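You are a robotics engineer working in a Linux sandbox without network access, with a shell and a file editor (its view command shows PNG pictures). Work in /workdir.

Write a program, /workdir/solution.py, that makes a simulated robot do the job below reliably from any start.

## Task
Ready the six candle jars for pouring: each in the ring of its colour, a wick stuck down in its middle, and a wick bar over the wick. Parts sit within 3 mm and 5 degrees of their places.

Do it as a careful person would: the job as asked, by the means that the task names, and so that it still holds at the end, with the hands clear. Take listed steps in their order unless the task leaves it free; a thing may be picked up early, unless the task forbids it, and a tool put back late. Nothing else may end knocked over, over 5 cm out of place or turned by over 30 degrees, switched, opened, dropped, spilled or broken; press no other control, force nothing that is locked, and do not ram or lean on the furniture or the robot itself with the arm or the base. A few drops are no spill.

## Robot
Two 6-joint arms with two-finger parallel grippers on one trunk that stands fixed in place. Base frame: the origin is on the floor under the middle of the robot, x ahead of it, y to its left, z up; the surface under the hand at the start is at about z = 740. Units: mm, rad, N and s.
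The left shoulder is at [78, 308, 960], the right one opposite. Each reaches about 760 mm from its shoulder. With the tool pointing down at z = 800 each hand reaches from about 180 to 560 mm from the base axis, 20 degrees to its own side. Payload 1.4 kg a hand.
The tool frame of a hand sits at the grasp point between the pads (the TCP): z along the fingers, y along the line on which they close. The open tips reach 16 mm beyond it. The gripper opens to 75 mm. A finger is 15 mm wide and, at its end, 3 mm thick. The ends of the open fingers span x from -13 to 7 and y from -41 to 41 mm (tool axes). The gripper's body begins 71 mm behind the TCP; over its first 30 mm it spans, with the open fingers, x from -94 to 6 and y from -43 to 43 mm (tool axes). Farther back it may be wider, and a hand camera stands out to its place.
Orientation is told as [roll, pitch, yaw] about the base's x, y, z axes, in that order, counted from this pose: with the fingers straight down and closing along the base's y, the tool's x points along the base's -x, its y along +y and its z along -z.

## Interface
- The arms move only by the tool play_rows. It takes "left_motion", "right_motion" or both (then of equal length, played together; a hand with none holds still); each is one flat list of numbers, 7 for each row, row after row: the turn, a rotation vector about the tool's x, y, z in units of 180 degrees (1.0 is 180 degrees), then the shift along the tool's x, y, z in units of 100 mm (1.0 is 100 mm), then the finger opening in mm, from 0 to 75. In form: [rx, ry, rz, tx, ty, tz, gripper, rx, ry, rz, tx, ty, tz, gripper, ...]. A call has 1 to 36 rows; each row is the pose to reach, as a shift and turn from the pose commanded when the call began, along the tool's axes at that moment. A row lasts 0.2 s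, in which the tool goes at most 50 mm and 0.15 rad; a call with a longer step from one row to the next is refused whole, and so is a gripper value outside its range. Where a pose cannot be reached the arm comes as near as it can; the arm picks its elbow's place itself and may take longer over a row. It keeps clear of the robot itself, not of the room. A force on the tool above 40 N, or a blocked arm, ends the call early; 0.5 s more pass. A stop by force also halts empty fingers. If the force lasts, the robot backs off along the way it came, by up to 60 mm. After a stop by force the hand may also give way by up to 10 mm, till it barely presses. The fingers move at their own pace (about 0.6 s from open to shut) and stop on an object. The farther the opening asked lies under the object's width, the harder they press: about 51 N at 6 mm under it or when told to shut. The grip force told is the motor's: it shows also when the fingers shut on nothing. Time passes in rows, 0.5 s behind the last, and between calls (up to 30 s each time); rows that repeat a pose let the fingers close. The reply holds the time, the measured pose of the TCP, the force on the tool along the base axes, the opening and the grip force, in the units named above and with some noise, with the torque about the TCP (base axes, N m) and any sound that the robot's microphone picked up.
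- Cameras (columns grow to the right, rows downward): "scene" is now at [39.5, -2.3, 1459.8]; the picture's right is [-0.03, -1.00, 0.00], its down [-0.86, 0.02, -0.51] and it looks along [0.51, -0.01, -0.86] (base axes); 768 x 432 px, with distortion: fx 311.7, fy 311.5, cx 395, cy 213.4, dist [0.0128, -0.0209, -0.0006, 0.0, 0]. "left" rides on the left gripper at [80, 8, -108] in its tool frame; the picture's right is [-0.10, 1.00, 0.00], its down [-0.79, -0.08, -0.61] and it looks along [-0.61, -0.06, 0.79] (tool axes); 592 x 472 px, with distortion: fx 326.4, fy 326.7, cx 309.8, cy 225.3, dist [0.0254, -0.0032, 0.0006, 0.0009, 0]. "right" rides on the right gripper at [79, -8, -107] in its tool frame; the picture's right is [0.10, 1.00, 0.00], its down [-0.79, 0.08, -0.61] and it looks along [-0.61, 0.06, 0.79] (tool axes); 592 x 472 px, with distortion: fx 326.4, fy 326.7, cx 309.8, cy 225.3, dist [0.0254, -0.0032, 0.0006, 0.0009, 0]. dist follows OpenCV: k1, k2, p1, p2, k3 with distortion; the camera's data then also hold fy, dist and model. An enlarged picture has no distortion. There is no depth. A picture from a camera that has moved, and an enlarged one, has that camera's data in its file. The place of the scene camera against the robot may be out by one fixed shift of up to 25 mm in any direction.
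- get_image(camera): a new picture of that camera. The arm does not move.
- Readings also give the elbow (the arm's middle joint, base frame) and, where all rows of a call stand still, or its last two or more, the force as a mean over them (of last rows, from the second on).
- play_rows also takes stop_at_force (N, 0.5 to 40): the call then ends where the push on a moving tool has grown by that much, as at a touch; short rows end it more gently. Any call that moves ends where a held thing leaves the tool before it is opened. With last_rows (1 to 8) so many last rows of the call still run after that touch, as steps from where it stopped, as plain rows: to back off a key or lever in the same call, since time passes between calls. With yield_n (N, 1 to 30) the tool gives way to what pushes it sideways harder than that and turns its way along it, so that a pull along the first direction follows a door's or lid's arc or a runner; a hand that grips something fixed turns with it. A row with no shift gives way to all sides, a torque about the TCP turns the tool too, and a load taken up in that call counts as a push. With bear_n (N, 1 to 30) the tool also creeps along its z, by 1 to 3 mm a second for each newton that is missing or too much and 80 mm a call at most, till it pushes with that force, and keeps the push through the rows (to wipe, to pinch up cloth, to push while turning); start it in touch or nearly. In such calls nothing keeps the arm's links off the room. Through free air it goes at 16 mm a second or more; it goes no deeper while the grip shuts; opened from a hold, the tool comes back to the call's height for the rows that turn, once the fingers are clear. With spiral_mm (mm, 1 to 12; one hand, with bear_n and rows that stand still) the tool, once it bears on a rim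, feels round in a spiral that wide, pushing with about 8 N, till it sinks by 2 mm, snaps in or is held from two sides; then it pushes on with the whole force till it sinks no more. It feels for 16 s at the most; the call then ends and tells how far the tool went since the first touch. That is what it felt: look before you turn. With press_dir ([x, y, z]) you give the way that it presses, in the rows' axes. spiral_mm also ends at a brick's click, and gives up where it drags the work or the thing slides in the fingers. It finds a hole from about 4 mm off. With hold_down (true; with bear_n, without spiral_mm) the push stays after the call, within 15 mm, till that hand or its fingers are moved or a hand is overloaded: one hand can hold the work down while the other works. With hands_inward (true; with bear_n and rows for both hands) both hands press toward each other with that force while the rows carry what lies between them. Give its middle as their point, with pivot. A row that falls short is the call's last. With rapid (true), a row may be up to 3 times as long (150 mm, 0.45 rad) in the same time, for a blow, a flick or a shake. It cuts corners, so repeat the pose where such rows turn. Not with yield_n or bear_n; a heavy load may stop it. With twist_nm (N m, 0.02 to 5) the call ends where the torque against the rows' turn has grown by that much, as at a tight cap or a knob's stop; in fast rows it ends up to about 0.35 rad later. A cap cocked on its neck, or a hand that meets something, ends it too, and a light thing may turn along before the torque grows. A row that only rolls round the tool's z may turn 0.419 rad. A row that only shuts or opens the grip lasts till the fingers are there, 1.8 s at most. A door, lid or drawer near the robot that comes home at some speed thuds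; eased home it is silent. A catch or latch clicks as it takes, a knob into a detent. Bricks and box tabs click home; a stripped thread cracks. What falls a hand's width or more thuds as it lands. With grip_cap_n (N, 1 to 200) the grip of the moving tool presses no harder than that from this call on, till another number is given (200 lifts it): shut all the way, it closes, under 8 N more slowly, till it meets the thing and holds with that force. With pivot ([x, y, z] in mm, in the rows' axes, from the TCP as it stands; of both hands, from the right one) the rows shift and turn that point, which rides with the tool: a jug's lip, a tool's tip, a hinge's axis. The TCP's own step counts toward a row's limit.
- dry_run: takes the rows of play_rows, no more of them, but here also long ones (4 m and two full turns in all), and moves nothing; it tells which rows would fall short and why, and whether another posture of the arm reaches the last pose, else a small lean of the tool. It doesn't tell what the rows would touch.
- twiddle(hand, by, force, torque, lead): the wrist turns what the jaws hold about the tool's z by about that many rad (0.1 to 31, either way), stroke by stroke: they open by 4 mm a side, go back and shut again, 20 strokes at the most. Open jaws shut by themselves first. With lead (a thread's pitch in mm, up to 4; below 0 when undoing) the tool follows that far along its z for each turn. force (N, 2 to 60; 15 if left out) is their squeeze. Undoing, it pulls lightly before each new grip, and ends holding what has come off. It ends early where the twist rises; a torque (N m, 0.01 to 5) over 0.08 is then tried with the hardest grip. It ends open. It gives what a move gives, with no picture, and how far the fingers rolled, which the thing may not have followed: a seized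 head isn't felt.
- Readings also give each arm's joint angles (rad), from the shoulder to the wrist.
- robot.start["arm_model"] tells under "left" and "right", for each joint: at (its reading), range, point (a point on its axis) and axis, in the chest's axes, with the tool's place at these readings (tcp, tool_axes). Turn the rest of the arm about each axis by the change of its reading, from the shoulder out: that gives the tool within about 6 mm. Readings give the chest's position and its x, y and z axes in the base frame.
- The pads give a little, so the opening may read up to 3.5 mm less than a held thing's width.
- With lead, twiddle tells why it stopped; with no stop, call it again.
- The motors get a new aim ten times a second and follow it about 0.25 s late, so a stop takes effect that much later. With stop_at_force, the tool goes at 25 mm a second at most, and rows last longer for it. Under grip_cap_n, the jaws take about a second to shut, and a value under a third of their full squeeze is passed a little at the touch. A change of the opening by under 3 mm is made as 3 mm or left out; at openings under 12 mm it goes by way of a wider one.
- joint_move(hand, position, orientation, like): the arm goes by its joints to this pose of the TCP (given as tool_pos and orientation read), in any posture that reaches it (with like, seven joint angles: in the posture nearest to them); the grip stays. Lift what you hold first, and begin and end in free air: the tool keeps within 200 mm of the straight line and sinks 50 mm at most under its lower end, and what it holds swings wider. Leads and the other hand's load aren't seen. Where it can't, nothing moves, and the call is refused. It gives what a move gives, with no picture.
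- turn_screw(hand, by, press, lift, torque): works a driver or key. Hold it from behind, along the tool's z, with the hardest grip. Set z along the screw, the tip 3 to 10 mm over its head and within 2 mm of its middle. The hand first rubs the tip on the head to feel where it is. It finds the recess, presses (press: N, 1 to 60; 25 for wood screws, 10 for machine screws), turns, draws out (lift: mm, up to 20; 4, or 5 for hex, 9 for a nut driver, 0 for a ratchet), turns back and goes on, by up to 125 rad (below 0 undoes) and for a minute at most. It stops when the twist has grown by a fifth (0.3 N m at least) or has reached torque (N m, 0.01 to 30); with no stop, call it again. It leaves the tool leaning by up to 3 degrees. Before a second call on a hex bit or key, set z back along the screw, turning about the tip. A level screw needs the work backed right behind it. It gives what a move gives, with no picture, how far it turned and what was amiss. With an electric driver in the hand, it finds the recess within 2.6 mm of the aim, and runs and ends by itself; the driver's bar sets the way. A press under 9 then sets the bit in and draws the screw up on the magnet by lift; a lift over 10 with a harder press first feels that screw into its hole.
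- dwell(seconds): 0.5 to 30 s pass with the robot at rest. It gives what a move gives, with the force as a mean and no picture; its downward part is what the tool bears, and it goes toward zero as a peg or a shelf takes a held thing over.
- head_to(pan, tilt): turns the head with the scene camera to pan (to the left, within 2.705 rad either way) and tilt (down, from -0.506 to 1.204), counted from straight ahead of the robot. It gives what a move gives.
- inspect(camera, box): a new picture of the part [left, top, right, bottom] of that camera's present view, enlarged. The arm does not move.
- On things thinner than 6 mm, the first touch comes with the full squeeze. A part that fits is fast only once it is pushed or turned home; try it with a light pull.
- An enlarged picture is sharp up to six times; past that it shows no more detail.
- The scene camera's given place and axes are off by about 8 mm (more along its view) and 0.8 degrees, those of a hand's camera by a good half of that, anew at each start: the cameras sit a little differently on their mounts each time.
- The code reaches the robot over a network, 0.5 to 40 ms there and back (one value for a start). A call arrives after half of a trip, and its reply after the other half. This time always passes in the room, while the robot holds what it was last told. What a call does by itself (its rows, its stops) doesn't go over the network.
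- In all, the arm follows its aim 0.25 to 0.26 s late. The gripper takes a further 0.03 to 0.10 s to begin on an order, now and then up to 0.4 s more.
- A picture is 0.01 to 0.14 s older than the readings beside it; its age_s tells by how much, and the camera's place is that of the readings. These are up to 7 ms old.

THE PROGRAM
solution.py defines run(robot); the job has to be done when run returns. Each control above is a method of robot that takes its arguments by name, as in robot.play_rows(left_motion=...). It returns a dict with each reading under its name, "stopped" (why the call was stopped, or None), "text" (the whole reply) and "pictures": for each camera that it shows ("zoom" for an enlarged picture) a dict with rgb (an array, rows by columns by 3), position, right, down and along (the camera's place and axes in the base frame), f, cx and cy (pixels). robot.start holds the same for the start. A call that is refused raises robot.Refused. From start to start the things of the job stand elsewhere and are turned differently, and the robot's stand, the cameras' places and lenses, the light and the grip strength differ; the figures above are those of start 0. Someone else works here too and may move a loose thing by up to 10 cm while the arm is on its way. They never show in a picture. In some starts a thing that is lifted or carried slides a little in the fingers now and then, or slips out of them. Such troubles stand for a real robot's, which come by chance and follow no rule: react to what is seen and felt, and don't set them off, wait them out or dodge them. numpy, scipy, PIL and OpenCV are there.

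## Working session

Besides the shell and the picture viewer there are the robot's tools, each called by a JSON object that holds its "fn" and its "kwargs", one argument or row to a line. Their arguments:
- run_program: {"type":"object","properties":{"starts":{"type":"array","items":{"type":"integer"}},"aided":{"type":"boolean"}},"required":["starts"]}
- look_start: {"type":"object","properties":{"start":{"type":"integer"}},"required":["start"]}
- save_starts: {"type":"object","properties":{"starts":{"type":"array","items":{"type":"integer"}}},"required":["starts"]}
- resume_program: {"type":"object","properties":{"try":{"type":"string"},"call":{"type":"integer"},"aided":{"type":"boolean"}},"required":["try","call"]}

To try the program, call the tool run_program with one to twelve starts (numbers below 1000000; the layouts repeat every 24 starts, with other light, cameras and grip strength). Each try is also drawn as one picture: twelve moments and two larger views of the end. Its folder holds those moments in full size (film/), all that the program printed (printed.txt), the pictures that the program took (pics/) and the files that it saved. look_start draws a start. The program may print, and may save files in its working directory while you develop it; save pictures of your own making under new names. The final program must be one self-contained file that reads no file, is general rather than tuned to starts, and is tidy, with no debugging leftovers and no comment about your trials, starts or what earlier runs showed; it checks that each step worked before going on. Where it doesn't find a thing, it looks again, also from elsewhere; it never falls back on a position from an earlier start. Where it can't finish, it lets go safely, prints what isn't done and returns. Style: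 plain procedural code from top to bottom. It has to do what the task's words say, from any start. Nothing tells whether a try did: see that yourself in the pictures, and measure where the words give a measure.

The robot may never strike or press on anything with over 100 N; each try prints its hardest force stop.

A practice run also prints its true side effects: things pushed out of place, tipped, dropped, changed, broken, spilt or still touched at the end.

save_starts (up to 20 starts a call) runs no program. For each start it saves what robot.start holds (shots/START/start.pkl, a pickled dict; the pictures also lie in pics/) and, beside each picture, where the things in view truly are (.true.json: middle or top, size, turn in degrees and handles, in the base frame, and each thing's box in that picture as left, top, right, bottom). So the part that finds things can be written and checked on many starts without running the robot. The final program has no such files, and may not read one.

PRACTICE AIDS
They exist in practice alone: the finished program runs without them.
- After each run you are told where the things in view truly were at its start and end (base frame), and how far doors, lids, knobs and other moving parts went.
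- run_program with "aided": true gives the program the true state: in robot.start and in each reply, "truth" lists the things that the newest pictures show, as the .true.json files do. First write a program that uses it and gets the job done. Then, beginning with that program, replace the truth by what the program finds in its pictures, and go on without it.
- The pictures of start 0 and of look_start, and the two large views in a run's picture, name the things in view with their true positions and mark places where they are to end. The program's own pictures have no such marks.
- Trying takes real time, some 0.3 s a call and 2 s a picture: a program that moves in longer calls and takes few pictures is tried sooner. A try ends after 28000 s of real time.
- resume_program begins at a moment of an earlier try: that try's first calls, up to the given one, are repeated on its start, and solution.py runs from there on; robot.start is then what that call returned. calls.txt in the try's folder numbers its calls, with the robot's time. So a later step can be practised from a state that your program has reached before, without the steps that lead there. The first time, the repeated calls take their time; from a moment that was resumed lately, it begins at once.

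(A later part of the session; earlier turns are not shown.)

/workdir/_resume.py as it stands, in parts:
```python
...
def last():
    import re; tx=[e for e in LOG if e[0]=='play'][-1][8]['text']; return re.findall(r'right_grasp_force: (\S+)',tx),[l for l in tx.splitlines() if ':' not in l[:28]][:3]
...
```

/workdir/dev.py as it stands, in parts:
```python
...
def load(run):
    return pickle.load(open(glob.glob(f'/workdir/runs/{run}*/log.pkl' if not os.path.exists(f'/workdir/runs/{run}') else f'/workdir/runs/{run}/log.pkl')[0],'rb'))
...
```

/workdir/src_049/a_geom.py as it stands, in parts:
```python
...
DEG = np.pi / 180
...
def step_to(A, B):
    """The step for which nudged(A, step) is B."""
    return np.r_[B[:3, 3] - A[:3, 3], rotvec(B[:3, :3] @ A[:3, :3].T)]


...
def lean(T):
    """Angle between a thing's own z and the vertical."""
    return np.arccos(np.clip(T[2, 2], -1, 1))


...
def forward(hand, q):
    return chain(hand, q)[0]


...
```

{"fn": "run_program", "kwargs": {
  "starts": [0,1,2,3,4,5,6,7,8,10,11,19],
  "aided": true
}}

```text
start 0: the program ran to its end; ended at 244 s after 202 calls; force stops 0; side effects: none; picture: runs/052_start0/film.png
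truly, at the start (base frame, mm): candle jar middle [517.0, 211.0, 770.0], turned -45.0 degrees; tabbed wick middle [377.0, -306.0, 789.0], turned -108.0 degrees; wick bar middle [559.0, -293.0, 747.0], turned 13.0 degrees; candle jar middle [303.0, -108.0, 770.0], turned 122.0 degrees; tabbed wick middle [359.0, -363.0, 789.0], turned -108.0 degrees; wick bar middle [562.0, -372.0, 747.0], turned 5.0 degrees; candle jar middle [685.0, 166.0, 770.0], turned -120.0 degrees; tabbed wick middle [340.0, -420.0, 789.0], turned -108.0 degrees; wick bar middle [663.0, -318.0, 747.0], turned -85.0 degrees; candle jar middle [578.0, 342.0, 770.0], turned -28.0 degrees; tabbed wick middle [434.0, -324.0, 789.0], turned -108.0 degrees; wick bar middle [560.0, -430.0, 747.0], turned 10.0 degrees; candle jar middle [350.0, 404.0, 770.0], turned -88.0 degrees; tabbed wick middle [416.0, -381.0, 789.0], turned -108.0 degrees; wick bar middle [656.0, -503.0, 747.0], turned -13.0 degrees; candle jar middle [402.0, 80.0, 770.0], turned 150.0 degrees
truly, at the end (base frame, mm): candle jar middle [517.0, 211.0, 770.0], turned -45.0 degrees; tabbed wick middle [377.0, -306.0, 789.0], turned -108.0 degrees; wick bar middle [559.0, -293.0, 747.0], turned 13.0 degrees; candle jar middle [567.0, -202.0, 782.0], turned 90.0 degrees; tabbed wick middle [358.0, -363.0, 789.0], turned -108.0 degrees; wick bar middle [562.0, -372.0, 747.0], turned 5.0 degrees; candle jar middle [685.0, 166.0, 770.0], turned -120.0 degrees; tabbed wick middle [340.0, -420.0, 789.0], turned -108.0 degrees; wick bar middle [663.0, -318.0, 747.0], turned -85.0 degrees; candle jar middle [578.0, 342.0, 770.0], turned -28.0 degrees; tabbed wick middle [434.0, -325.0, 789.0], turned -108.0 degrees; wick bar middle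 [560.0, -430.0, 747.0], turned 10.0 degrees; candle jar middle [350.0, 404.0, 770.0], turned -88.0 degrees; tabbed wick middle [415.0, -382.0, 789.0], turned -108.0 degrees; wick bar middle [656.0, -503.0, 747.0], turned -13.0 degrees; candle jar middle [402.0, 80.0, 770.0], turned 150.0 degrees
 scene.things.append(wick); wick.pose = pose(jar.pose[:3, 3] + JAR_FLOOR * EZ + after); wick.looks = 0; wick.good = False; wick.stuck = False
                                                ~~~~~~~~~~~~~~~~~~~~~~~~~~~~~~~~~^~~~~~~
TypeError: unsupported operand type(s) for +: 'float' and 'NoneType'

2

start 1: the program ran to its end; ended at 723 s after 582 calls; force stops 0; side effects: none; picture: runs/052_start1/film.png
truly, at the start (base frame, mm): candle jar middle [377.0, 417.0, 770.0], turned 139.0 degrees; tabbed wick middle [415.0, -225.0, 789.0], turned -104.0 degrees; wick bar middle [698.0, -96.0, 747.0], turned 92.0 degrees; candle jar middle [529.0, 289.0, 770.0], turned -10.0 degrees; tabbed wick middle [400.0, -284.0, 789.0], turned -104.0 degrees; wick bar middle [657.0, -237.0, 747.0], turned 137.0 degrees; candle jar middle [614.0, 201.0, 770.0], turned -56.0 degrees; tabbed wick middle [386.0, -342.0, 789.0], turned -104.0 degrees; wick bar middle [589.0, -311.0, 747.0], turned -9.0 degrees; candle jar middle [500.0, 462.0, 770.0], turned 94.0 degrees; tabbed wick middle [473.0, -240.0, 789.0], turned -104.0 degrees; wick bar middle [707.0, -319.0, 747.0], turned -27.0 degrees; candle jar middle [623.0, 329.0, 770.0], turned 147.0 degrees; tabbed wick middle [458.0, -298.0, 789.0], turned -104.0 degrees; wick bar middle [571.0, -372.0, 747.0], turned 30.0 degrees; candle jar middle [312.0, 291.0, 770.0], turned -55.0 degrees
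truly, at the end (base frame, mm): candle jar middle [377.0, 417.0, 770.0], turned 139.0 degrees; tabbed wick middle [317.0, -83.0, 790.0], turned -57.0 degrees; wick bar middle [698.0, -96.0, 747.0], turned 92.0 degrees; candle jar middle [529.0, 289.0, 770.0], turned -10.0 degrees; tabbed wick middle [400.0, -284.0, 789.0], turned -104.0 degrees; wick bar middle [657.0, -237.0, 747.0], turned 137.0 degrees; candle jar middle [316.0, -90.0, 770.0], turned -69.0 degrees; tabbed wick middle [386.0, -342.0, 789.0], turned -104.0 degrees; wick bar middle [589.0, -311.0, 747.0], turned -9.0 degrees; candle jar middle [500.0, 462.0, 770.0], turned 94.0 degrees; tabbed wick middle [473.0, -240.0, 789.0], turned -104.0 degrees; wick bar middle [707.0, -319.0, 747.0], turned -27.0 degrees; candle jar middle [623.0, 329.0, 770.0], turned 147.0 degrees; wick bar middle [315.0, -90.0, 803.0], turned -88.0 degrees; candle jar middle [312.0, 291.0, 770.0], turned -55.0 degrees; wick bar middle [600.0, -486.0, 747.0], turned 149.0 degrees
0  0S 0S 6S 6S ok1 NFalse

start 2: the program ran to its end; ended at 214 s after 179 calls; force stops 0; side effects: none; picture: runs/052_start2/film.png
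truly, at the start (base frame, mm): candle jar middle [728.0, 355.0, 770.0], turned 6.0 degrees; tabbed wick middle [324.0, -126.0, 789.0], turned -67.0 degrees; wick bar middle [539.0, -123.0, 747.0], turned 4.0 degrees; candle jar middle [338.0, 301.0, 770.0], turned 117.0 degrees; tabbed wick middle [348.0, -181.0, 789.0], turned -67.0 degrees; wick bar middle [616.0, -125.0, 747.0], turned -101.0 degrees; candle jar middle [328.0, 182.0, 770.0], turned -166.0 degrees; tabbed wick middle [372.0, -236.0, 789.0], turned -67.0 degrees; wick bar middle [553.0, -237.0, 747.0], turned 18.0 degrees; candle jar middle [628.0, 404.0, 770.0], turned -118.0 degrees; tabbed wick middle [379.0, -102.0, 789.0], turned -67.0 degrees; wick bar middle [703.0, -222.0, 747.0], turned -156.0 degrees; candle jar middle [526.0, 295.0, 770.0], turned -35.0 degrees; tabbed wick middle [403.0, -157.0, 789.0], turned -67.0 degrees; wick bar middle [517.0, -340.0, 747.0], turned -156.0 degrees; candle jar middle [501.0, 490.0, 770.0], turned 169.0 degrees
truly, at the end (base frame, mm): candle jar middle [728.0, 355.0, 770.0], turned 6.0 degrees; tabbed wick middle [478.0, 91.0, 807.0], turned -38.0 degrees; wick bar middle [539.0, -123.0, 747.0], turned 4.0 degrees; candle jar middle [472.0, 88.0, 788.0], turned 136.0 degrees; tabbed wick middle [348.0, -181.0, 789.0], turned -67.0 degrees; wick bar middle [616.0, -125.0, 747.0], turned -101.0 degrees; candle jar middle [328.0, 182.0, 770.0], turned -166.0 degrees; tabbed wick middle [372.0, -236.0, 789.0], turned -67.0 degrees; wick bar middle [553.0, -237.0, 747.0], turned 18.0 degrees; tabbed wick middle [379.0, -102.0, 789.0], turned -67.0 degrees; wick bar middle [703.0, -222.0, 747.0], turned -156.0 degrees; candle jar middle [526.0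, 295.0, 770.0], turned -35.0 degrees; tabbed wick middle [403.0, -157.0, 789.0], turned -67.0 degrees; wick bar middle [517.0, -340.0, 747.0], turned -156.0 degrees; candle jar middle [501.0, 490.0, 770.0], turned 169.0 degrees; tabbed wick middle [427.0, -213.0, 789.0], turned -67.0 degrees
", line 644, in follow
    play(arm, rows)
    ~~~~^^^^^^^^^^^
  File "solution.py", line 612, in play
    raise Trouble(reply["stopped"] or "the %s arm fell short" % arm.hand)
<run_path>.Trouble: stopped in row 5 (left hand): the held thing left the tool; the commanded pose is now the measured one

4

start 3: the program ran to its end; ended at 716 s after 572 calls; force stops 0; side effects: none; picture: runs/052_start3/film.png
truly, at the start (base frame, mm): candle jar middle [319.0, 328.0, 770.0], turned -21.0 degrees; tabbed wick middle [345.0, -209.0, 789.0], turned -109.0 degrees; wick bar middle [600.0, -210.0, 747.0], turned -5.0 degrees; candle jar middle [355.0, 40.0, 770.0], turned -156.0 degrees; tabbed wick middle [326.0, -266.0, 789.0], turned -109.0 degrees; wick bar middle [568.0, -252.0, 747.0], turned -1.0 degrees; candle jar middle [493.0, 372.0, 770.0], turned -174.0 degrees; tabbed wick middle [306.0, -323.0, 789.0], turned -109.0 degrees; wick bar middle [521.0, -307.0, 747.0], turned 15.0 degrees; candle jar middle [505.0, 233.0, 770.0], turned -49.0 degrees; tabbed wick middle [402.0, -229.0, 789.0], turned -109.0 degrees; wick bar middle [504.0, -383.0, 747.0], turned -24.0 degrees; candle jar middle [728.0, 324.0, 770.0], turned -63.0 degrees; tabbed wick middle [383.0, -286.0, 789.0], turned -109.0 degrees; wick bar middle [674.0, -332.0, 747.0], turned -17.0 degrees; candle jar middle [635.0, 302.0, 770.0], turned 92.0 degrees
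truly, at the end (base frame, mm): candle jar middle [319.0, 328.0, 770.0], turned -21.0 degrees; tabbed wick middle [250.0, 95.0, 790.0], turned -31.0 degrees; wick bar middle [600.0, -210.0, 747.0], turned -5.0 degrees; candle jar middle [355.0, 40.0, 770.0], turned -156.0 degrees; tabbed wick middle [326.0, -266.0, 789.0], turned -109.0 degrees; wick bar middle [568.0, -252.0, 747.0], turned -1.0 degrees; candle jar middle [493.0, 372.0, 770.0], turned -174.0 degrees; tabbed wick middle [306.0, -323.0, 789.0], turned -109.0 degrees; wick bar middle [521.0, -307.0, 747.0], turned 15.0 degrees; candle jar middle [251.0, 102.0, 770.0], turned -78.0 degrees; tabbed wick middle [402.0, -229.0, 789.0], turned -109.0 degrees; wick bar middle [251.0, 101.0, 803.0], turned -93.0 degrees; candle jar middle [728.0, 324.0, 770.0], turned -63.0 degrees; tabbed wick middle [382.0, -286.0, 789.0], turned -109.0 degrees; wick bar middle [674.0, -332.0, 747.0], turned -17.0 degrees; candle jar middle [635.0, 302.0, 770.0], turned 92.0 degrees
0  6S 0S 6f 0f ok0 NFalse

start 4: the program ran to its end; ended at 809 s after 640 calls; force stops 0; side effects: none; picture: runs/052_start4/film.png
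truly, at the start (base frame, mm): tabbed wick middle [362.0, -225.0, 789.0], turned -89.0 degrees; wick bar middle [711.0, -236.0, 747.0], turned -124.0 degrees; candle jar middle [486.0, 209.0, 770.0], turned 137.0 degrees; tabbed wick middle [363.0, -285.0, 789.0], turned -89.0 degrees; wick bar middle [563.0, -295.0, 747.0], turned 13.0 degrees; candle jar middle [499.0, 343.0, 770.0], turned -127.0 degrees; tabbed wick middle [364.0, -345.0, 789.0], turned -89.0 degrees; wick bar middle [525.0, -372.0, 747.0], turned -3.0 degrees; candle jar middle [672.0, 211.0, 770.0], turned -167.0 degrees; tabbed wick middle [422.0, -224.0, 789.0], turned -89.0 degrees; wick bar middle [640.0, -387.0, 747.0], turned 13.0 degrees; candle jar middle [625.0, 381.0, 770.0], turned -15.0 degrees; tabbed wick middle [423.0, -284.0, 789.0], turned -89.0 degrees; wick bar middle [552.0, -474.0, 747.0], turned -26.0 degrees; candle jar middle [399.0, 116.0, 770.0], turned 30.0 degrees; tabbed wick middle [424.0, -344.0, 789.0], turned -89.0 degrees
truly, at the end (base frame, mm): candle jar middle [723.0, 372.0, 770.0], turned 60.0 degrees; tabbed wick middle [295.0, 137.0, 790.0], turned 3.0 degrees; wick bar middle [711.0, -236.0, 747.0], turned -124.0 degrees; candle jar middle [486.0, 209.0, 770.0], turned 137.0 degrees; tabbed wick middle [363.0, -285.0, 789.0], turned -89.0 degrees; wick bar middle [563.0, -295.0, 747.0], turned 13.0 degrees; candle jar middle [297.0, 144.0, 770.0], turned -164.0 degrees; tabbed wick middle [364.0, -345.0, 789.0], turned -89.0 degrees; wick bar middle [297.0, 143.0, 803.0], turned -98.0 degrees; candle jar middle [672.0, 211.0, 770.0], turned -167.0 degrees; tabbed wick middle [422.0, -224.0, 789.0], turned -89.0 degrees; wick bar middle [640.0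, -387.0, 747.0], turned 13.0 degrees; candle jar middle [625.0, 381.0, 770.0], turned -15.0 degrees; tabbed wick middle [423.0, -284.0, 789.0], turned -89.0 degrees; wick bar middle [552.0, -474.0, 747.0], turned -26.0 degrees; candle jar middle [399.0, 116.0, 770.0], turned 30.0 degrees
0  0f 6f 0f 6f ok1 NFalse

start 5: the program ran to its end; ended at 724 s after 571 calls; force stops 0; side effects: none; picture: runs/052_start5/film.png
truly, at the start (base frame, mm): candle jar middle [417.0, 259.0, 770.0], turned 14.0 degrees; tabbed wick middle [311.0, -139.0, 789.0], turned -80.0 degrees; wick bar middle [568.0, -164.0, 747.0], turned 9.0 degrees; candle jar middle [344.0, 58.0, 770.0], turned 66.0 degrees; tabbed wick middle [322.0, -198.0, 789.0], turned -80.0 degrees; wick bar middle [518.0, -234.0, 747.0], turned -1.0 degrees; candle jar middle [536.0, 276.0, 770.0], turned -102.0 degrees; tabbed wick middle [333.0, -257.0, 789.0], turned -80.0 degrees; wick bar middle [667.0, -207.0, 747.0], turned 77.0 degrees; candle jar middle [627.0, 261.0, 770.0], turned -118.0 degrees; tabbed wick middle [370.0, -128.0, 789.0], turned -80.0 degrees; wick bar middle [701.0, -300.0, 747.0], turned -17.0 degrees; candle jar middle [585.0, 403.0, 770.0], turned -76.0 degrees; tabbed wick middle [381.0, -187.0, 789.0], turned -80.0 degrees; wick bar middle [491.0, -386.0, 747.0], turned -9.0 degrees; candle jar middle [320.0, 288.0, 770.0], turned 149.0 degrees
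truly, at the end (base frame, mm): candle jar middle [417.0, 259.0, 770.0], turned 14.0 degrees; tabbed wick middle [311.0, -139.0, 789.0], turned -80.0 degrees; wick bar middle [568.0, -164.0, 747.0], turned 9.0 degrees; candle jar middle [344.0, 58.0, 770.0], turned 66.0 degrees; tabbed wick middle [296.0, -38.0, 790.0], turned -98.0 degrees; wick bar middle [518.0, -234.0, 747.0], turned -1.0 degrees; tabbed wick middle [333.0, -257.0, 789.0], turned -80.0 degrees; wick bar middle [667.0, -207.0, 747.0], turned 77.0 degrees; candle jar middle [627.0, 261.0, 770.0], turned -118.0 degrees; tabbed wick middle [370.0, -128.0, 789.0], turned -80.0 degrees; wick bar middle [701.0, -300.0, 747.0], turned -17.0 degrees; candle jar middle [298.0, -30.0, 770.0], turned -139.0 degrees; tabbed wick middle [381.0, -187.0, 789.0], turned -80.0 degrees; wick bar middle [297.0, -31.0, 803.0], turned 64.0 degrees; candle jar middle [320.0, 288.0, 770.0], turned 149.0 degrees; tabbed wick middle [392.0, -246.0, 789.0], turned -80.0 degrees
1  0S 6S 6S 0S ok0 NFalse

start 6: the program ran to its end; ended at 689 s after 550 calls; force stops 0; side effects: none; picture: runs/052_start6/film.png
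truly, at the start (base frame, mm): candle jar middle [509.0, 299.0, 770.0], turned 146.0 degrees; tabbed wick middle [364.0, -241.0, 789.0], turned -92.0 degrees; wick bar middle [578.0, -259.0, 747.0], turned 5.0 degrees; candle jar middle [735.0, 323.0, 770.0], turned -135.0 degrees; tabbed wick middle [362.0, -301.0, 789.0], turned -92.0 degrees; wick bar middle [691.0, -278.0, 747.0], turned 14.0 degrees; candle jar middle [630.0, 272.0, 770.0], turned -39.0 degrees; tabbed wick middle [360.0, -361.0, 789.0], turned -92.0 degrees; wick bar middle [667.0, -341.0, 747.0], turned -25.0 degrees; candle jar middle [600.0, 177.0, 770.0], turned -33.0 degrees; tabbed wick middle [424.0, -243.0, 789.0], turned -92.0 degrees; wick bar middle [518.0, -373.0, 747.0], turned 1.0 degrees; candle jar middle [395.0, 103.0, 770.0], turned -11.0 degrees; tabbed wick middle [422.0, -303.0, 789.0], turned -92.0 degrees; candle jar middle [698.0, 158.0, 770.0], turned -70.0 degrees; tabbed wick middle [420.0, -363.0, 789.0], turned -92.0 degrees
truly, at the end (base frame, mm): candle jar middle [264.0, -26.0, 770.0], turned 133.0 degrees; tabbed wick middle [364.0, -241.0, 789.0], turned -92.0 degrees; wick bar middle [578.0, -259.0, 747.0], turned 5.0 degrees; candle jar middle [735.0, 323.0, 770.0], turned -135.0 degrees; tabbed wick middle [362.0, -301.0, 789.0], turned -92.0 degrees; wick bar middle [691.0, -278.0, 747.0], turned 14.0 degrees; candle jar middle [630.0, 272.0, 770.0], turned -39.0 degrees; tabbed wick middle [360.0, -361.0, 789.0], turned -92.0 degrees; wick bar middle [667.0, -341.0, 747.0], turned -25.0 degrees; candle jar middle [600.0, 177.0, 770.0], turned -33.0 degrees; tabbed wick middle [262.0, -19.0, 790.0], turned -42.0 degrees; wick bar middle [518.0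, -373.0, 747.0], turned 1.0 degrees; candle jar middle [395.0, 103.0, 770.0], turned -11.0 degrees; wick bar middle [265.0, -25.0, 803.0], turned 105.0 degrees; candle jar middle [698.0, 158.0, 770.0], turned -70.0 degrees; wick bar middle [674.0, -467.0, 747.0], turned 168.0 degrees
3  0S 0S 6S 6S ok1 NFalse

start 7: the program ran to its end; ended at 690 s after 574 calls; force stops 0; side effects: none; picture: runs/052_start7/film.png
truly, at the start (base frame, mm): candle jar middle [484.0, 341.0, 770.0], turned -21.0 degrees; tabbed wick middle [317.0, -314.0, 789.0], turned -62.0 degrees; wick bar middle [655.0, -245.0, 747.0], turned 67.0 degrees; candle jar middle [343.0, -86.0, 770.0], turned 168.0 degrees; tabbed wick middle [346.0, -367.0, 789.0], turned -62.0 degrees; wick bar middle [623.0, -328.0, 747.0], turned 3.0 degrees; candle jar middle [331.0, 228.0, 770.0], turned 113.0 degrees; tabbed wick middle [374.0, -420.0, 789.0], turned -62.0 degrees; wick bar middle [621.0, -405.0, 747.0], turned -14.0 degrees; candle jar middle [574.0, 190.0, 770.0], turned -110.0 degrees; tabbed wick middle [370.0, -285.0, 789.0], turned -62.0 degrees; wick bar middle [715.0, -415.0, 747.0], turned 22.0 degrees; candle jar middle [444.0, 196.0, 770.0], turned 40.0 degrees; tabbed wick middle [399.0, -338.0, 789.0], turned -62.0 degrees; wick bar middle [548.0, -536.0, 747.0], turned -85.0 degrees; candle jar middle [717.0, 336.0, 770.0], turned -58.0 degrees
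truly, at the end (base frame, mm): candle jar middle [484.0, 341.0, 770.0], turned -21.0 degrees; tabbed wick middle [317.0, -314.0, 789.0], turned -62.0 degrees; wick bar middle [655.0, -245.0, 747.0], turned 67.0 degrees; candle jar middle [300.0, -66.0, 770.0], turned -178.0 degrees; tabbed wick middle [346.0, -367.0, 789.0], turned -62.0 degrees; wick bar middle [299.0, -65.0, 803.0], turned 125.0 degrees; candle jar middle [331.0, 228.0, 770.0], turned 113.0 degrees; tabbed wick middle [297.0, -59.0, 790.0], turned 3.0 degrees; wick bar middle [621.0, -405.0, 747.0], turned -14.0 degrees; candle jar middle [574.0, 190.0, 770.0], turned -110.0 degrees; tabbed wick middle [370.0, -285.0, 789.0], turned -62.0 degrees; wick bar middle [715.0, -415.0, 747.0], turned 22.0 degrees; candle jar middle [444.0, 196.0, 770.0], turned 40.0 degrees; tabbed wick middle [399.0, -338.0, 789.0], turned -62.0 degrees; candle jar middle [717.0, 336.0, 770.0], turned -58.0 degrees; tabbed wick middle [427.0, -391.0, 789.0], turned -62.0 degrees
Setback: the jar is not where it was.
2  6S 0S 0S 6S ok1 NFalse

start 8: the program ran to its end; ended at 682 s after 563 calls; force stops 0; side effects: none; picture: runs/052_start8/film.png
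truly, at the start (base frame, mm): candle jar middle [350.0, 164.0, 770.0], turned 35.0 degrees; tabbed wick middle [366.0, -114.0, 789.0], turned -91.0 degrees; wick bar middle [626.0, -79.0, 747.0], turned 3.0 degrees; candle jar middle [731.0, 427.0, 770.0], turned 100.0 degrees; tabbed wick middle [364.0, -174.0, 789.0], turned -91.0 degrees; wick bar middle [539.0, -140.0, 747.0], turned -170.0 degrees; candle jar middle [448.0, 484.0, 770.0], turned -110.0 degrees; tabbed wick middle [363.0, -234.0, 789.0], turned -91.0 degrees; wick bar middle [515.0, -251.0, 747.0], turned -22.0 degrees; candle jar middle [675.0, 289.0, 770.0], turned 66.0 degrees; tabbed wick middle [426.0, -115.0, 789.0], turned -91.0 degrees; wick bar middle [652.0, -249.0, 747.0], turned -9.0 degrees; candle jar middle [315.0, 335.0, 770.0], turned -158.0 degrees; tabbed wick middle [424.0, -175.0, 789.0], turned -91.0 degrees; wick bar middle [548.0, -318.0, 747.0], turned 157.0 degrees; candle jar middle [615.0, 397.0, 770.0], turned 128.0 degrees
truly, at the end (base frame, mm): candle jar middle [350.0, 164.0, 770.0], turned 35.0 degrees; tabbed wick middle [271.0, -142.0, 790.0], turned -97.0 degrees; wick bar middle [626.0, -79.0, 747.0], turned 3.0 degrees; candle jar middle [731.0, 427.0, 770.0], turned 100.0 degrees; tabbed wick middle [364.0, -174.0, 789.0], turned -91.0 degrees; wick bar middle [539.0, -140.0, 747.0], turned -170.0 degrees; candle jar middle [448.0, 484.0, 770.0], turned -110.0 degrees; wick bar middle [515.0, -251.0, 747.0], turned -22.0 degrees; candle jar middle [675.0, 289.0, 770.0], turned 66.0 degrees; tabbed wick middle [426.0, -115.0, 789.0], turned -91.0 degrees; wick bar middle [272.0, -149.0, 803.0], turned 80.0 degrees; candle jar middle [315.0, 335.0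, 770.0], turned -158.0 degrees; tabbed wick middle [424.0, -175.0, 789.0], turned -91.0 degrees; wick bar middle [548.0, -318.0, 747.0], turned 157.0 degrees; candle jar middle [272.0, -149.0, 770.0], turned 85.0 degrees; tabbed wick middle [423.0, -235.0, 789.0], turned -91.0 degrees
4  0S 0S 6S 6S ok1 NFalse

start 10: the program ran to its end; ended at 693 s after 594 calls; force stops 0; side effects: none; picture: runs/052_start10/film.png
truly, at the start (base frame, mm): candle jar middle [528.0, 159.0, 770.0], turned 23.0 degrees; tabbed wick middle [325.0, -295.0, 789.0], turned -73.0 degrees; wick bar middle [639.0, -246.0, 747.0], turned -16.0 degrees; candle jar middle [365.0, 152.0, 770.0], turned -115.0 degrees; tabbed wick middle [343.0, -352.0, 789.0], turned -73.0 degrees; wick bar middle [554.0, -318.0, 747.0], turned 24.0 degrees; candle jar middle [457.0, 342.0, 770.0], turned 58.0 degrees; tabbed wick middle [361.0, -410.0, 789.0], turned -73.0 degrees; wick bar middle [755.0, -323.0, 747.0], turned 3.0 degrees; candle jar middle [698.0, 232.0, 770.0], turned -37.0 degrees; tabbed wick middle [383.0, -277.0, 789.0], turned -73.0 degrees; wick bar middle [556.0, -377.0, 747.0], turned 168.0 degrees; candle jar middle [265.0, 284.0, 770.0], turned -94.0 degrees; tabbed wick middle [400.0, -335.0, 789.0], turned -73.0 degrees; wick bar middle [459.0, -496.0, 747.0], turned 30.0 degrees; candle jar middle [351.0, 27.0, 770.0], turned -114.0 degrees
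truly, at the end (base frame, mm): tabbed wick middle [326.0, -295.0, 789.0], turned -73.0 degrees; wick bar middle [639.0, -246.0, 747.0], turned -16.0 degrees; candle jar middle [365.0, 152.0, 770.0], turned -115.0 degrees; tabbed wick middle [343.0, -352.0, 789.0], turned -73.0 degrees; wick bar middle [554.0, -318.0, 747.0], turned 24.0 degrees; tabbed wick middle [360.0, -410.0, 789.0], turned -73.0 degrees; wick bar middle [755.0, -323.0, 747.0], turned 3.0 degrees; candle jar middle [698.0, 232.0, 770.0], turned -37.0 degrees; tabbed wick middle [280.0, 37.0, 790.0], turned -53.0 degrees; wick bar middle [279.0, 36.0, 803.0], turned -99.0 degrees; candle jar middle [265.0, 284.0, 770.0], turned -94.0 degrees; tabbed wick middle [400.0, -335.0, 789.0], turned -73.0 degrees; wick bar middle [459.0, -496.0, 747.0], turned 30.0 degrees; candle jar middle [279.0, 37.0, 770.0], turned 170.0 degrees; tabbed wick middle [418.0, -392.0, 789.0], turned -73.0 degrees; wick bar middle [648.0, -458.0, 747.0], turned -26.0 degrees
4  0S 0S 6S 6S ok1 NTrue

start 11: the program ran to its end; ended at 674 s after 571 calls; force stops 0; side effects: none; picture: runs/052_start11/film.png
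truly, at the start (base frame, mm): candle jar middle [539.0, 214.0, 770.0], turned 8.0 degrees; tabbed wick middle [307.0, -359.0, 789.0], turned -62.0 degrees; wick bar middle [605.0, -281.0, 747.0], turned 17.0 degrees; candle jar middle [269.0, -62.0, 770.0], turned 53.0 degrees; tabbed wick middle [335.0, -412.0, 789.0], turned -62.0 degrees; wick bar middle [573.0, -361.0, 747.0], turned 36.0 degrees; candle jar middle [423.0, 101.0, 770.0], turned 62.0 degrees; tabbed wick middle [363.0, -466.0, 789.0], turned -62.0 degrees; wick bar middle [674.0, -386.0, 747.0], turned -129.0 degrees; candle jar middle [560.0, 113.0, 770.0], turned -16.0 degrees; tabbed wick middle [360.0, -331.0, 789.0], turned -62.0 degrees; wick bar middle [584.0, -446.0, 747.0], turned 11.0 degrees; candle jar middle [477.0, 406.0, 770.0], turned 146.0 degrees; tabbed wick middle [388.0, -385.0, 789.0], turned -62.0 degrees; wick bar middle [634.0, -489.0, 747.0], turned 4.0 degrees; candle jar middle [290.0, 178.0, 770.0], turned 40.0 degrees
truly, at the end (base frame, mm): candle jar middle [290.0, 48.0, 770.0], turned -25.0 degrees; tabbed wick middle [290.0, 47.0, 790.0], turned -8.0 degrees; wick bar middle [605.0, -281.0, 747.0], turned 17.0 degrees; candle jar middle [269.0, -62.0, 770.0], turned 53.0 degrees; tabbed wick middle [335.0, -412.0, 789.0], turned -62.0 degrees; wick bar middle [573.0, -361.0, 747.0], turned 36.0 degrees; candle jar middle [423.0, 101.0, 770.0], turned 62.0 degrees; tabbed wick middle [363.0, -466.0, 789.0], turned -62.0 degrees; wick bar middle [674.0, -386.0, 747.0], turned -129.0 degrees; candle jar middle [560.0, 113.0, 770.0], turned -16.0 degrees; tabbed wick middle [360.0, -331.0, 789.0], turned -62.0 degrees; wick bar middle [290.0, 48.0, 803.0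], turned 81.0 degrees; tabbed wick middle [388.0, -385.0, 789.0], turned -62.0 degrees; wick bar middle [634.0, -489.0, 747.0], turned 4.0 degrees; candle jar middle [290.0, 178.0, 770.0], turned 40.0 degrees; tabbed wick middle [416.0, -438.0, 789.0], turned -62.0 degrees
3  0S 6S 0S 6S ok1 NTrue

start 19: the program ran to its end; ended at 676 s after 553 calls; force stops 0; side effects: none; picture: runs/052_start19/film.png
truly, at the start (base frame, mm): candle jar middle [522.0, 254.0, 770.0], turned 78.0 degrees; tabbed wick middle [301.0, -172.0, 789.0], turned -78.0 degrees; wick bar middle [502.0, -258.0, 747.0], turned -26.0 degrees; candle jar middle [623.0, 194.0, 770.0], turned 77.0 degrees; tabbed wick middle [313.0, -231.0, 789.0], turned -78.0 degrees; wick bar middle [595.0, -253.0, 747.0], turned 0.0 degrees; candle jar middle [248.0, 243.0, 770.0], turned 77.0 degrees; tabbed wick middle [325.0, -290.0, 789.0], turned -78.0 degrees; wick bar middle [773.0, -227.0, 747.0], turned -173.0 degrees; candle jar middle [712.0, 392.0, 770.0], turned 129.0 degrees; tabbed wick middle [360.0, -160.0, 789.0], turned -78.0 degrees; wick bar middle [706.0, -271.0, 747.0], turned -5.0 degrees; candle jar middle [394.0, 401.0, 770.0], turned 43.0 degrees; tabbed wick middle [372.0, -219.0, 789.0], turned -78.0 degrees; wick bar middle [588.0, -398.0, 747.0], turned 14.0 degrees; candle jar middle [327.0, 66.0, 770.0], turned 120.0 degrees
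truly, at the end (base frame, mm): candle jar middle [522.0, 254.0, 770.0], turned 78.0 degrees; tabbed wick middle [331.0, -40.0, 790.0], turned -18.0 degrees; candle jar middle [623.0, 194.0, 770.0], turned 77.0 degrees; tabbed wick middle [313.0, -231.0, 789.0], turned -78.0 degrees; wick bar middle [330.0, -47.0, 803.0], turned 94.0 degrees; candle jar middle [331.0, -48.0, 770.0], turned 167.0 degrees; tabbed wick middle [325.0, -290.0, 789.0], turned -78.0 degrees; wick bar middle [773.0, -227.0, 747.0], turned -173.0 degrees; candle jar middle [712.0, 392.0, 770.0], turned 129.0 degrees; tabbed wick middle [360.0, -160.0, 789.0], turned -78.0 degrees; wick bar middle [706.0, -271.0, 747.0], turned -5.0 degrees; candle jar middle [394.0, 401.0, 770.0], turned 43.0 degrees; tabbed wick middle [372.0, -219.0, 789.0], turned -78.0 degrees; wick bar middle [588.0, -398.0, 747.0], turned 14.0 degrees; candle jar middle [327.0, 66.0, 770.0], turned 120.0 degrees; tabbed wick middle [384.0, -278.0, 789.0], turned -78.0 degrees
0  0S 6S 0S 6S ok1 NFalse
```

```bash
cd /workdir; cat > t83.py <<'E'
from dev import *
np.set_printoptions(precision=1,suppress=True,linewidth=220,sign=' ',floatmode='fixed')
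side=[]
for f in sorted(glob.glob('runs/%s_start*/log.pkl'%sys.argv[1])):
    L=pickle.load(open(f,'rb')); line=f[14:16].strip('/')+':'
    for e in L:
        if e[0]!='note': continue
        v=e[3]
        if e[1]=='TRIAL': line+=' F%d/%d'%(v[1],v[2])
        if e[1]=='CENTRED': line+=' C'
        if e[1]=='held back': line+=' hb(%.1f %.1f;%.0f)'%(v[0][0]-last[0],v[0][1]-last[1],v[1]) if 0 else ' hb%.0f'%v[1]
        if e[1]=='PRESSED': line+=' t%d %.0fN d(%.1f %.1f) h%.0f p%.0f'%(v[9]+.5,v[3],v[4][0],v[4][1],v[7],v[-1])
        if e[1]=='SIDE' and v[3] is not None: side.append(np.r_[v[1],v[2],v[3]])
        if e[1]=='SETBACK': line+=' !'+v[0][:40]
        if e[1]=='MOVE' and v[0]=='bar': line+=' BAR r%.0f'%(lean(v[7] if len(v)>7 else v[6])/DEG*0)
        if e[1]=='RESULT': print(line,'->','S' if v[1] else 'f', v[3][:2], v[4][3:] if not v[1] else ''); line='   '
side=np.array(side); print(len(side),'before',(side[:,:2]-side[:,4:]).std(0),(side[:,:2]-side[:,4:]).mean(0),'after',(side[:,2:4]-side[:,4:]).std(0),(side[:,2:4]-side[:,4:]).mean(0),np.sort(np.linalg.norm(side[:,2:4]-side[:,4:],axis=1))[-5:],'true',side[:,4:].mean(0),side[:,4:].std(0))
E
python3 t83.py 052
```

```text
0: F13/0 t25 13N d(-0.7 0.6) h1 p19 -> f [ nan  nan] [ nan  nan]
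1: F13/0 t25 16N d(-0.2 0.2) h1 p12 -> S [ 0.0  0.0] 
    F13/0 C t25 15N d(0.1 -0.5) h0 p10 -> S [ 0.0  0.0] 
    F13/6 C hb10 t25 13N d(-0.5 0.2) h2 p1 -> S [ 1.0  0.0] 
    F13/6 C hb8 t25 14N d(-0.9 0.4) h3 p0 -> S [-1.0  1.0] 
    F8/0 C t25 8N d(-0.1 0.1) h2 p2 BAR r0 BAR r0 -> f [ 0.0  1.0] [ 46.0  46.0]
10: F13/0 C t25 15N d(-0.1 -0.5) h3 p3 -> S [ 2.0  1.0] 
    F13/0 C t25 15N d(-0.0 0.1) h3 p16 -> S [ 1.0 -2.0] 
    F13/6 C hb8 t25 14N d(-0.0 -0.1) h3 p-1 -> S [ 1.0  0.0] 
    F13/6 C hb7 t25 14N d(-0.0 0.1) h3 p1 -> S [ 0.0  0.0] 
    F8/0 C t25 10N d(0.4 -0.2) h3 p-1 BAR r0 -> S [ 0.0 -1.0] 
11: F13/0 t25 14N d(-0.4 -0.3) h1 p5 -> S [ 0.0 -1.0] 
    F13/6 C hb9 t25 14N d(-0.6 -0.5) h5 p1 -> S [ 0.0 -1.0] 
    F13/0 C t25 13N d(-0.9 -0.5) h3 p5 -> S [ 2.0  0.0] 
    F13/6 C hb9 t25 14N d(-0.8 -0.2) h4 p-1 -> S [ 1.0  0.0] 
    F8/0 C t25 9N d(0.0 -0.4) h3 p0 BAR r0 -> S [ 1.0 -1.0] 
19: F13/0 t25 15N d(-1.7 -0.2) h1 p7 -> S [ 0.0 -1.0] 
    F13/6 C hb8 t25 15N d(-0.1 0.3) h0 p-1 -> S [ 0.0  0.0] 
    F13/0 C t25 15N d(-0.4 0.4) h3 p2 -> S [-1.0  0.0] 
    F13/6 C hb9 t25 14N d(-0.2 0.2) h4 p0 -> S [ 0.0  0.0] 
    F8/0 C t25 7N d(0.4 0.1) h3 p-4 BAR r0 -> f [-1.0  0.0] [ 46.0  46.0]
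3: F13/6 hb7 t25 14N d(-0.3 0.9) h2 p-2 -> S [ 1.0  0.0] 
    F13/0 C t25 14N d(-0.0 0.1) h-2 p1 -> S [-2.0  0.0] 
    F13/6 C hb7 t25 14N d(-0.2 -0.7) h-1 p-2 -> f [-2.0  0.0] [ 58.0  46.0]
    F13/0 C t25 12N d(-0.0 0.0) h0 p6 -> f [ 1.0 -2.0] [ 58.0  46.0]
    F8/0 C t33 11N d(0.8 -0.4) h2 p1 t33 11N d(0.5 0.1) h3 p11 t33 9N d(0.3 0.6) h1 p-0 BAR r0 BAR r0 -> f [ 0.0 -2.0] [ 43.0  45.0]
4: F13/0 !stopped in row 9 (left hand): the arm wa -> f [ 2.0  0.0] [ 56.0  46.0]
    F13/6 C !stopped in row 9 (left hand): the arm wa -> f [ 3.0 -2.0] [ 56.0  45.0]
    F13/0 C !stopped in row 9 (left hand): the arm wa -> f [ 4.0 -1.0] [ 56.0  46.0]
    F13/6 C !stopped in row 9 (left hand): the arm wa -> f [ 3.0 -2.0] [ 57.0  46.0]
    F8/0 C t40 8N d(-1.0 0.3) h1 p-2 t40 10N d(-0.9 1.6) h3 p2 t40 8N d(-0.3 -0.4) h-1 p10 BAR r0 BAR r0 BAR r0 -> f [ 1.0  0.0] [ 46.0  47.0]
5: F13/0 t33 15N d(-0.4 0.4) h2 p21 -> S [-1.0  0.0] 
    F13/6 C hb8 t33 13N d(-0.4 0.6) h2 p-2 -> S [ 0.0  1.0] 
    F13/6 C hb6 t33 15N d(0.1 0.1) h0 p-0 -> S [ 0.0  3.0] 
    F13/0 C t33 15N d(0.0 -0.1) h3 p0 -> S [ 1.0  0.0] 
    F8/0 C t33 10N d(0.0 0.7) h0 p1 t33 10N d(0.4 -0.4) h4 p7 t33 10N d(0.8 -0.1) h2 p6 BAR r0 -> f [ 1.0  1.0] [ 44.0  46.0]
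6: F13/0 t25 13N d(-0.0 0.3) h2 p4 -> S [ 1.0  1.0] 
    F13/0 C t25 14N d(-0.7 -0.1) h3 p3 -> S [ 1.0  0.0] 
    F13/6 C hb7 t25 14N d(-0.2 -0.1) h2 p-0 -> S [ 0.0  1.0] 
    F13/6 C hb7 t25 14N d(0.3 -0.3) h1 p-0 -> S [ 1.0 -1.0] 
    F8/0 C t25 9N d(-0.1 -0.2) h3 p-1 BAR r0 -> f [ 1.0 -1.0] [ 46.0  47.0]
7: !the jar is not where it was F13/6 hb9 t25 13N d(-0.9 -0.1) h1 p-1 -> S [ 0.0  0.0] 
    F13/0 C t25 13N d(-0.5 0.5) h4 p12 -> S [ 1.0  0.0] 
    F13/0 C t25 15N d(-0.6 0.6) h3 p10 -> S [-1.0  1.0] 
    F13/6 C hb8 t25 14N d(0.1 0.1) h4 p-0 -> S [-1.0  1.0] 
    F8/0 C t25 10N d(-0.1 0.0) h2 p-2 BAR r0 -> f [ 2.0  1.0] [ 45.0  46.0]
8: F13/0 t25 16N d(-0.1 0.0) h-0 p7 -> S [ 0.0  0.0] 
    F13/0 C t25 14N d(-0.3 -0.1) h2 p5 -> S [ 0.0  0.0] 
    F13/6 C hb8 t25 14N d(-0.4 0.1) h1 p1 -> S [ 1.0 -1.0] 
    F13/6 C hb9 t25 14N d(0.0 -0.3) h0 p0 -> S [-2.0  2.0] 
    F8/0 C t25 10N d(0.4 -0.2) h1 p1 BAR r0 -> f [-1.0  0.0] [ 45.0  47.0]
47 before [ 0.9  0.7] [-0.1 -0.0] after [ 0.4  0.4] [-0.1 -0.0] [ 0.9  0.9  0.9  0.9  1.0] true [ 0.2  0.1] [ 1.1  1.0]
```

```bash
cd /workdir; cat > t84.py <<'E'
from dev import *
np.set_printoptions(precision=1,suppress=True,linewidth=220,sign=' ',floatmode='fixed')
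for k in (4,5,1,3):
    L=load('052_start%d'%k); seen=0
    for i,e in enumerate(L):
        if e[0]=='play' and e[6]<6 and abs(e[3]-e[4]).max()>0.07 and e[5][2]>9 and seen<3:
            A,B=forward(e[1],e[4]),forward(e[1],e[3]); s=step_to(A,B); seen+=1
            print(k,'lead',(e[3]-e[4])*1e3,'shift',s[:3],'%.0f mm %.0f mrad'%(np.linalg.norm(s[:3]),np.linalg.norm(s[3:])*1e3),'F',e[5],e[7] and e[8]['text'][:300])
E
python3 t84.py; grep -v "seat\|measure\|held #\|board\|perch\|confirm" runs/052_start3/notes.txt | cut -c1-200 | sed -n '8,200p' | grep -v "aimed\|sunk\|reached\|grip" | head -60
```

```text
4 lead [ -0.1  68.7  39.5 116.7   1.0  -0.4] shift [-42.0  20.8 -64.5] 80 mm 225 mrad F [ 2.6 -1.5  9.9] None
4 lead [  1.5  63.7  41.2 113.1   1.7  -0.4] shift [-40.7  21.4 -61.7] 77 mm 218 mrad F [ 3.4 -0.4  9.2] None
5 lead [  2.6 101.9  61.3 119.5  -4.4  -2.2] shift [-55.6  29.2 -76.7] 99 mm 283 mrad F [-0.3 -0.2 15.6] None
5 lead [  0.3  98.3  59.3 120.8  -1.6  -0.4] shift [-55.0  28.0 -74.6] 97 mm 278 mrad F [-3.9  2.3 13.6] None
5 lead [ -0.5  98.0  61.4 120.3  -0.5   2.0] shift [-55.7  28.2 -74.9] 97 mm 280 mrad F [ 3.0 -0.8 15.0] None
1 lead [ 1.8 92.1 68.4 99.7 -8.1  4.3] shift [-51.9  23.5 -69.9] 90 mm 260 mrad F [ 2.5 -0.8 14.6] None
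1 lead [ -0.5  95.7  61.2 111.9  -7.2   2.5] shift [-54.0  23.5 -70.3] 92 mm 269 mrad F [ 2.5 -0.7 14.9] None
1 lead [  0.5  93.7  55.0 112.2  -6.1   3.5] shift [-51.5  22.7 -67.7] 88 mm 261 mrad F [-1.8  0.9 13.2] None
3 lead [ -0.4 100.0  52.6  84.0   8.0  -2.4] shift [-45.8  20.4 -66.9] 84 mm 237 mrad F [-3.3  0.7 13.1] None
3 lead [-0.7 91.6 55.5 82.9  9.8 -1.5] shift [-45.6  20.1 -63.6] 81 mm 230 mrad F [ 3.5 -2.0 14.7] None
3 lead [-0.4 93.9 58.4 83.3 10.7 -2.4] shift [-46.7  21.0 -65.4] 83 mm 236 mrad F [-1.5  0.1 14.5] None
 121.9 down  [ 0.   -0.52 -0.02] 0.61
 124.5 CHECK  jar 0 0.19 0.03
 130.1 MOVE  wick [ 365.5 -199.2  745. ]/0.0/0.0 0 left 2.68 [ 365.5 -199.2  815. ]/121.5/147.0 [583.1  94.3 828. ]/158.5/147.0
 138.4 pick #50 wick [ 365.5 -199.2  745. ]/0.0/0.0 [ 365.4 -199.   744.9]/0.0/0.0 0.86
 162.9 CHECK  wick 0 0.14 0.00
 162.9 TRIAL  0 13.00 6 1
 175.8 at wick  [ 0.25 -0.38  2.65] 0.06
 183.8 held back  [-0.21  0.76  0.18] 6.90
 185.8 PRESSED  0 13.00 -0.10 13.60 [-0.26  0.92  0.  ] 0.19 6 2.01 [ 2.09 -0.18  2.3 ] 25.00 40.31 [-0.59 -0.32  0.56 -0.3   2.45 -0.11] [ 0.48  1.66  9.2  -0.59  3.53 -1.88] -2.30
 187.3 CHECK  wick 0 0.23 0.00
 193.9 CHECK  wick 0 0.19 0.00
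 193.9 SIDE  0 [-0.07  0.64] [0.82 0.25] [1. 0.]
 227.1 RESULT  0 True [1. 0. 0.] [ 1.  0. 20.  0.  0.] [  1. -14.  14.  46.  46.] [ 1.  0. 20.  1.  1.] False
 237.8 down  [ 0.91 -0.96  1.85] 0.15
 240.4 CHECK  jar 0 0.20 0.02
 245.8 TRIAL  0 13.00 0 1
 257.4 at wick  [0.7  0.08 0.5 ] 0.01
 264.1 CENTRED  0 [ 0.97 -0.2  -0.09] [ 0.27  0.2  -0.58]
 270.3 at wick  [-1.12  0.27 -2.21] -0.08
 277.3 PRESSED  0 13.00 -0.50 14.10 [-0.01  0.05  0.  ] -0.09 0 -1.51 [ 0.1   0.65 -1.08] 25.00 40.91 [ 0.27 -1.12  5.67 -9.61  0.05 -0.03] [ 1.61  6.02  3.01  3.44  0.9  -1.97] 1.08
 279.1 CHECK  wick 0 0.19 0.00
 285.4 CHECK  wick 0 0.41 0.00
 285.4 SIDE  0 [-0.04 -0.27] [-1.11  0.55] [-1.  1.]
 317.4 RESULT  0 True [-1.  1.  0.] [-2.  0. 20.  0.  0.] [ -1. -14.  14.  46.  46.] [-2.  0. 20.  0.  0.] True
 327.8 down  [ 0.86 -0.24  0.71] 1.00
 330.4 CHECK  jar 0 0.35 0.01
 336.0 TRIAL  0 13.00 6 1
 346.9 at wick  [ 0.66  0.45 -0.79] 0.13
 352.8 CENTRED  0 [-0.39  0.08 -0.18] [-0.21  0.52 -0.38]
 360.2 at wick  [-0.74  0.49 -1.53] 0.01
 368.3 held back  [-0.1  -0.35 -0.68] 7.30
 370.7 PRESSED  0 13.00 -0.40 13.50 [-0.24 -0.74  0.  ] 0.00 6 -0.85 [ 1.92 -0.39  2.2 ] 25.00 42.03 [-0.29 -0.44  0.75 -0.02 -0.06  0.02] [ 0.32  5.72  1.63  4.74  2.09 -2.02] -2.20
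 372.2 CHECK  wick 0 0.40 0.00
 378.3 CHECK  wick 0 0.43 0.00
 378.3 SIDE  0 [-1.49 -0.55] [-1.67 -0.41] [-2. -1.]
 410.4 RESULT  0 False [-2. -1.  0.] [-2.  0. 20.  0.  0.] [ -2. -30.  -1.  58.  46.] [ -6. -12.  20.   0.   0.] False
 421.3 down  [ 1.31 -0.33  0.17] 1.02
 423.9 CHECK  jar 0 0.28 0.02
 429.4 TRIAL  0 13.00 0 1
 445.0 at wick  [0.58 0.01 2.43] -0.13
 459.2 CENTRED  0 [ -5.83 -12.18  -0.22] [0.1  0.35 0.12]
 466.0 at wick  [ 0.05 -0.74  0.02] -0.25
 472.6 PRESSED  0 13.00 -0.60 12.30 [-0.01  0.    0.  ] -0.24 0 0.24 [-1.6  -0.75 -6.1 ] 25.00 40.57 [0. 0. 0. 0. 0. 0.] [-2.89 10.16 -7.22 11.66  5.73  0.08] 6.10
 474.1 CHECK  wick 0 0.37 0.00
 480.2 CHECK  wick 0 0.57 0.00
 480.2 SIDE  0 [-0.93 -1.16] [ 0.   -1.87] [ 0. -2.]
 511.9 RESULT  0 False [ 0. -2.  0.] [ 1. -2. 20.  1.  1.] [  0. -30.  -1.  58.  46.] [ -2. -14.  19.   1.   1.] True
 523.3 down  [ 1.14 -0.02  0.53] 0.98
 526.8 CHECK  jar 0 0.26 0.00
 532.4 TRIAL  0 8.00 0 3
 543.3 at wick  [1.08 0.1  1.57] 0.10
 550.7 CENTRED  0 [ -2.17 -13.69  -0.04] [ 0.33 -0.26  0.05]
 557.2 at wick  [ 0.11 -0.22  0.71] 0.00
 564.1 PRESSED  0 8.00 0.20 10.60 [ 0.83 -0.4   0.  ] -0.01 0 1.64 [-1.54 -0.07 -0.63] 33.00 58.52 [-0.44 -0.15  0.71 -6.12 -0.11  0.03] [ 1.15  3.07  1.63  3.62  2.05 -2.01] 0.63
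 569.1 at wick  [0.04 0.2  2.69] 0.13
 575.6 PRESSED  0 8.00 -0.30 11.00 [0.5  0.13 0.  ] 0.13 0 3.10 [ -4.62   2.44 -10.64] 33.00 59.07 [ 0.   -0.21  0.46 -0.49 -0.01  0.  ] [ 0.88  2.7   3.86 -1.36  1.69 -1.91] 10.64
 581.4 at wick  [ 0.4  -0.48  0.84] -0.10
 588.3 PRESSED  0 8.00 -0.40 9.00 [0.31 0.6  0.  ] 0.05 0 1.31 [-0.68  0.21  0.26] 33.00 59.06 [-0.11  0.27 -0.12 -0.22  1.98 -1.99] [ 0.47  3.11  2.14  1.57  0.13 -1.04] -0.26
 589.6 CHECK  wick 0 1.03 0.00
 595.8 CHECK  wick 0 0.67 0.00
```

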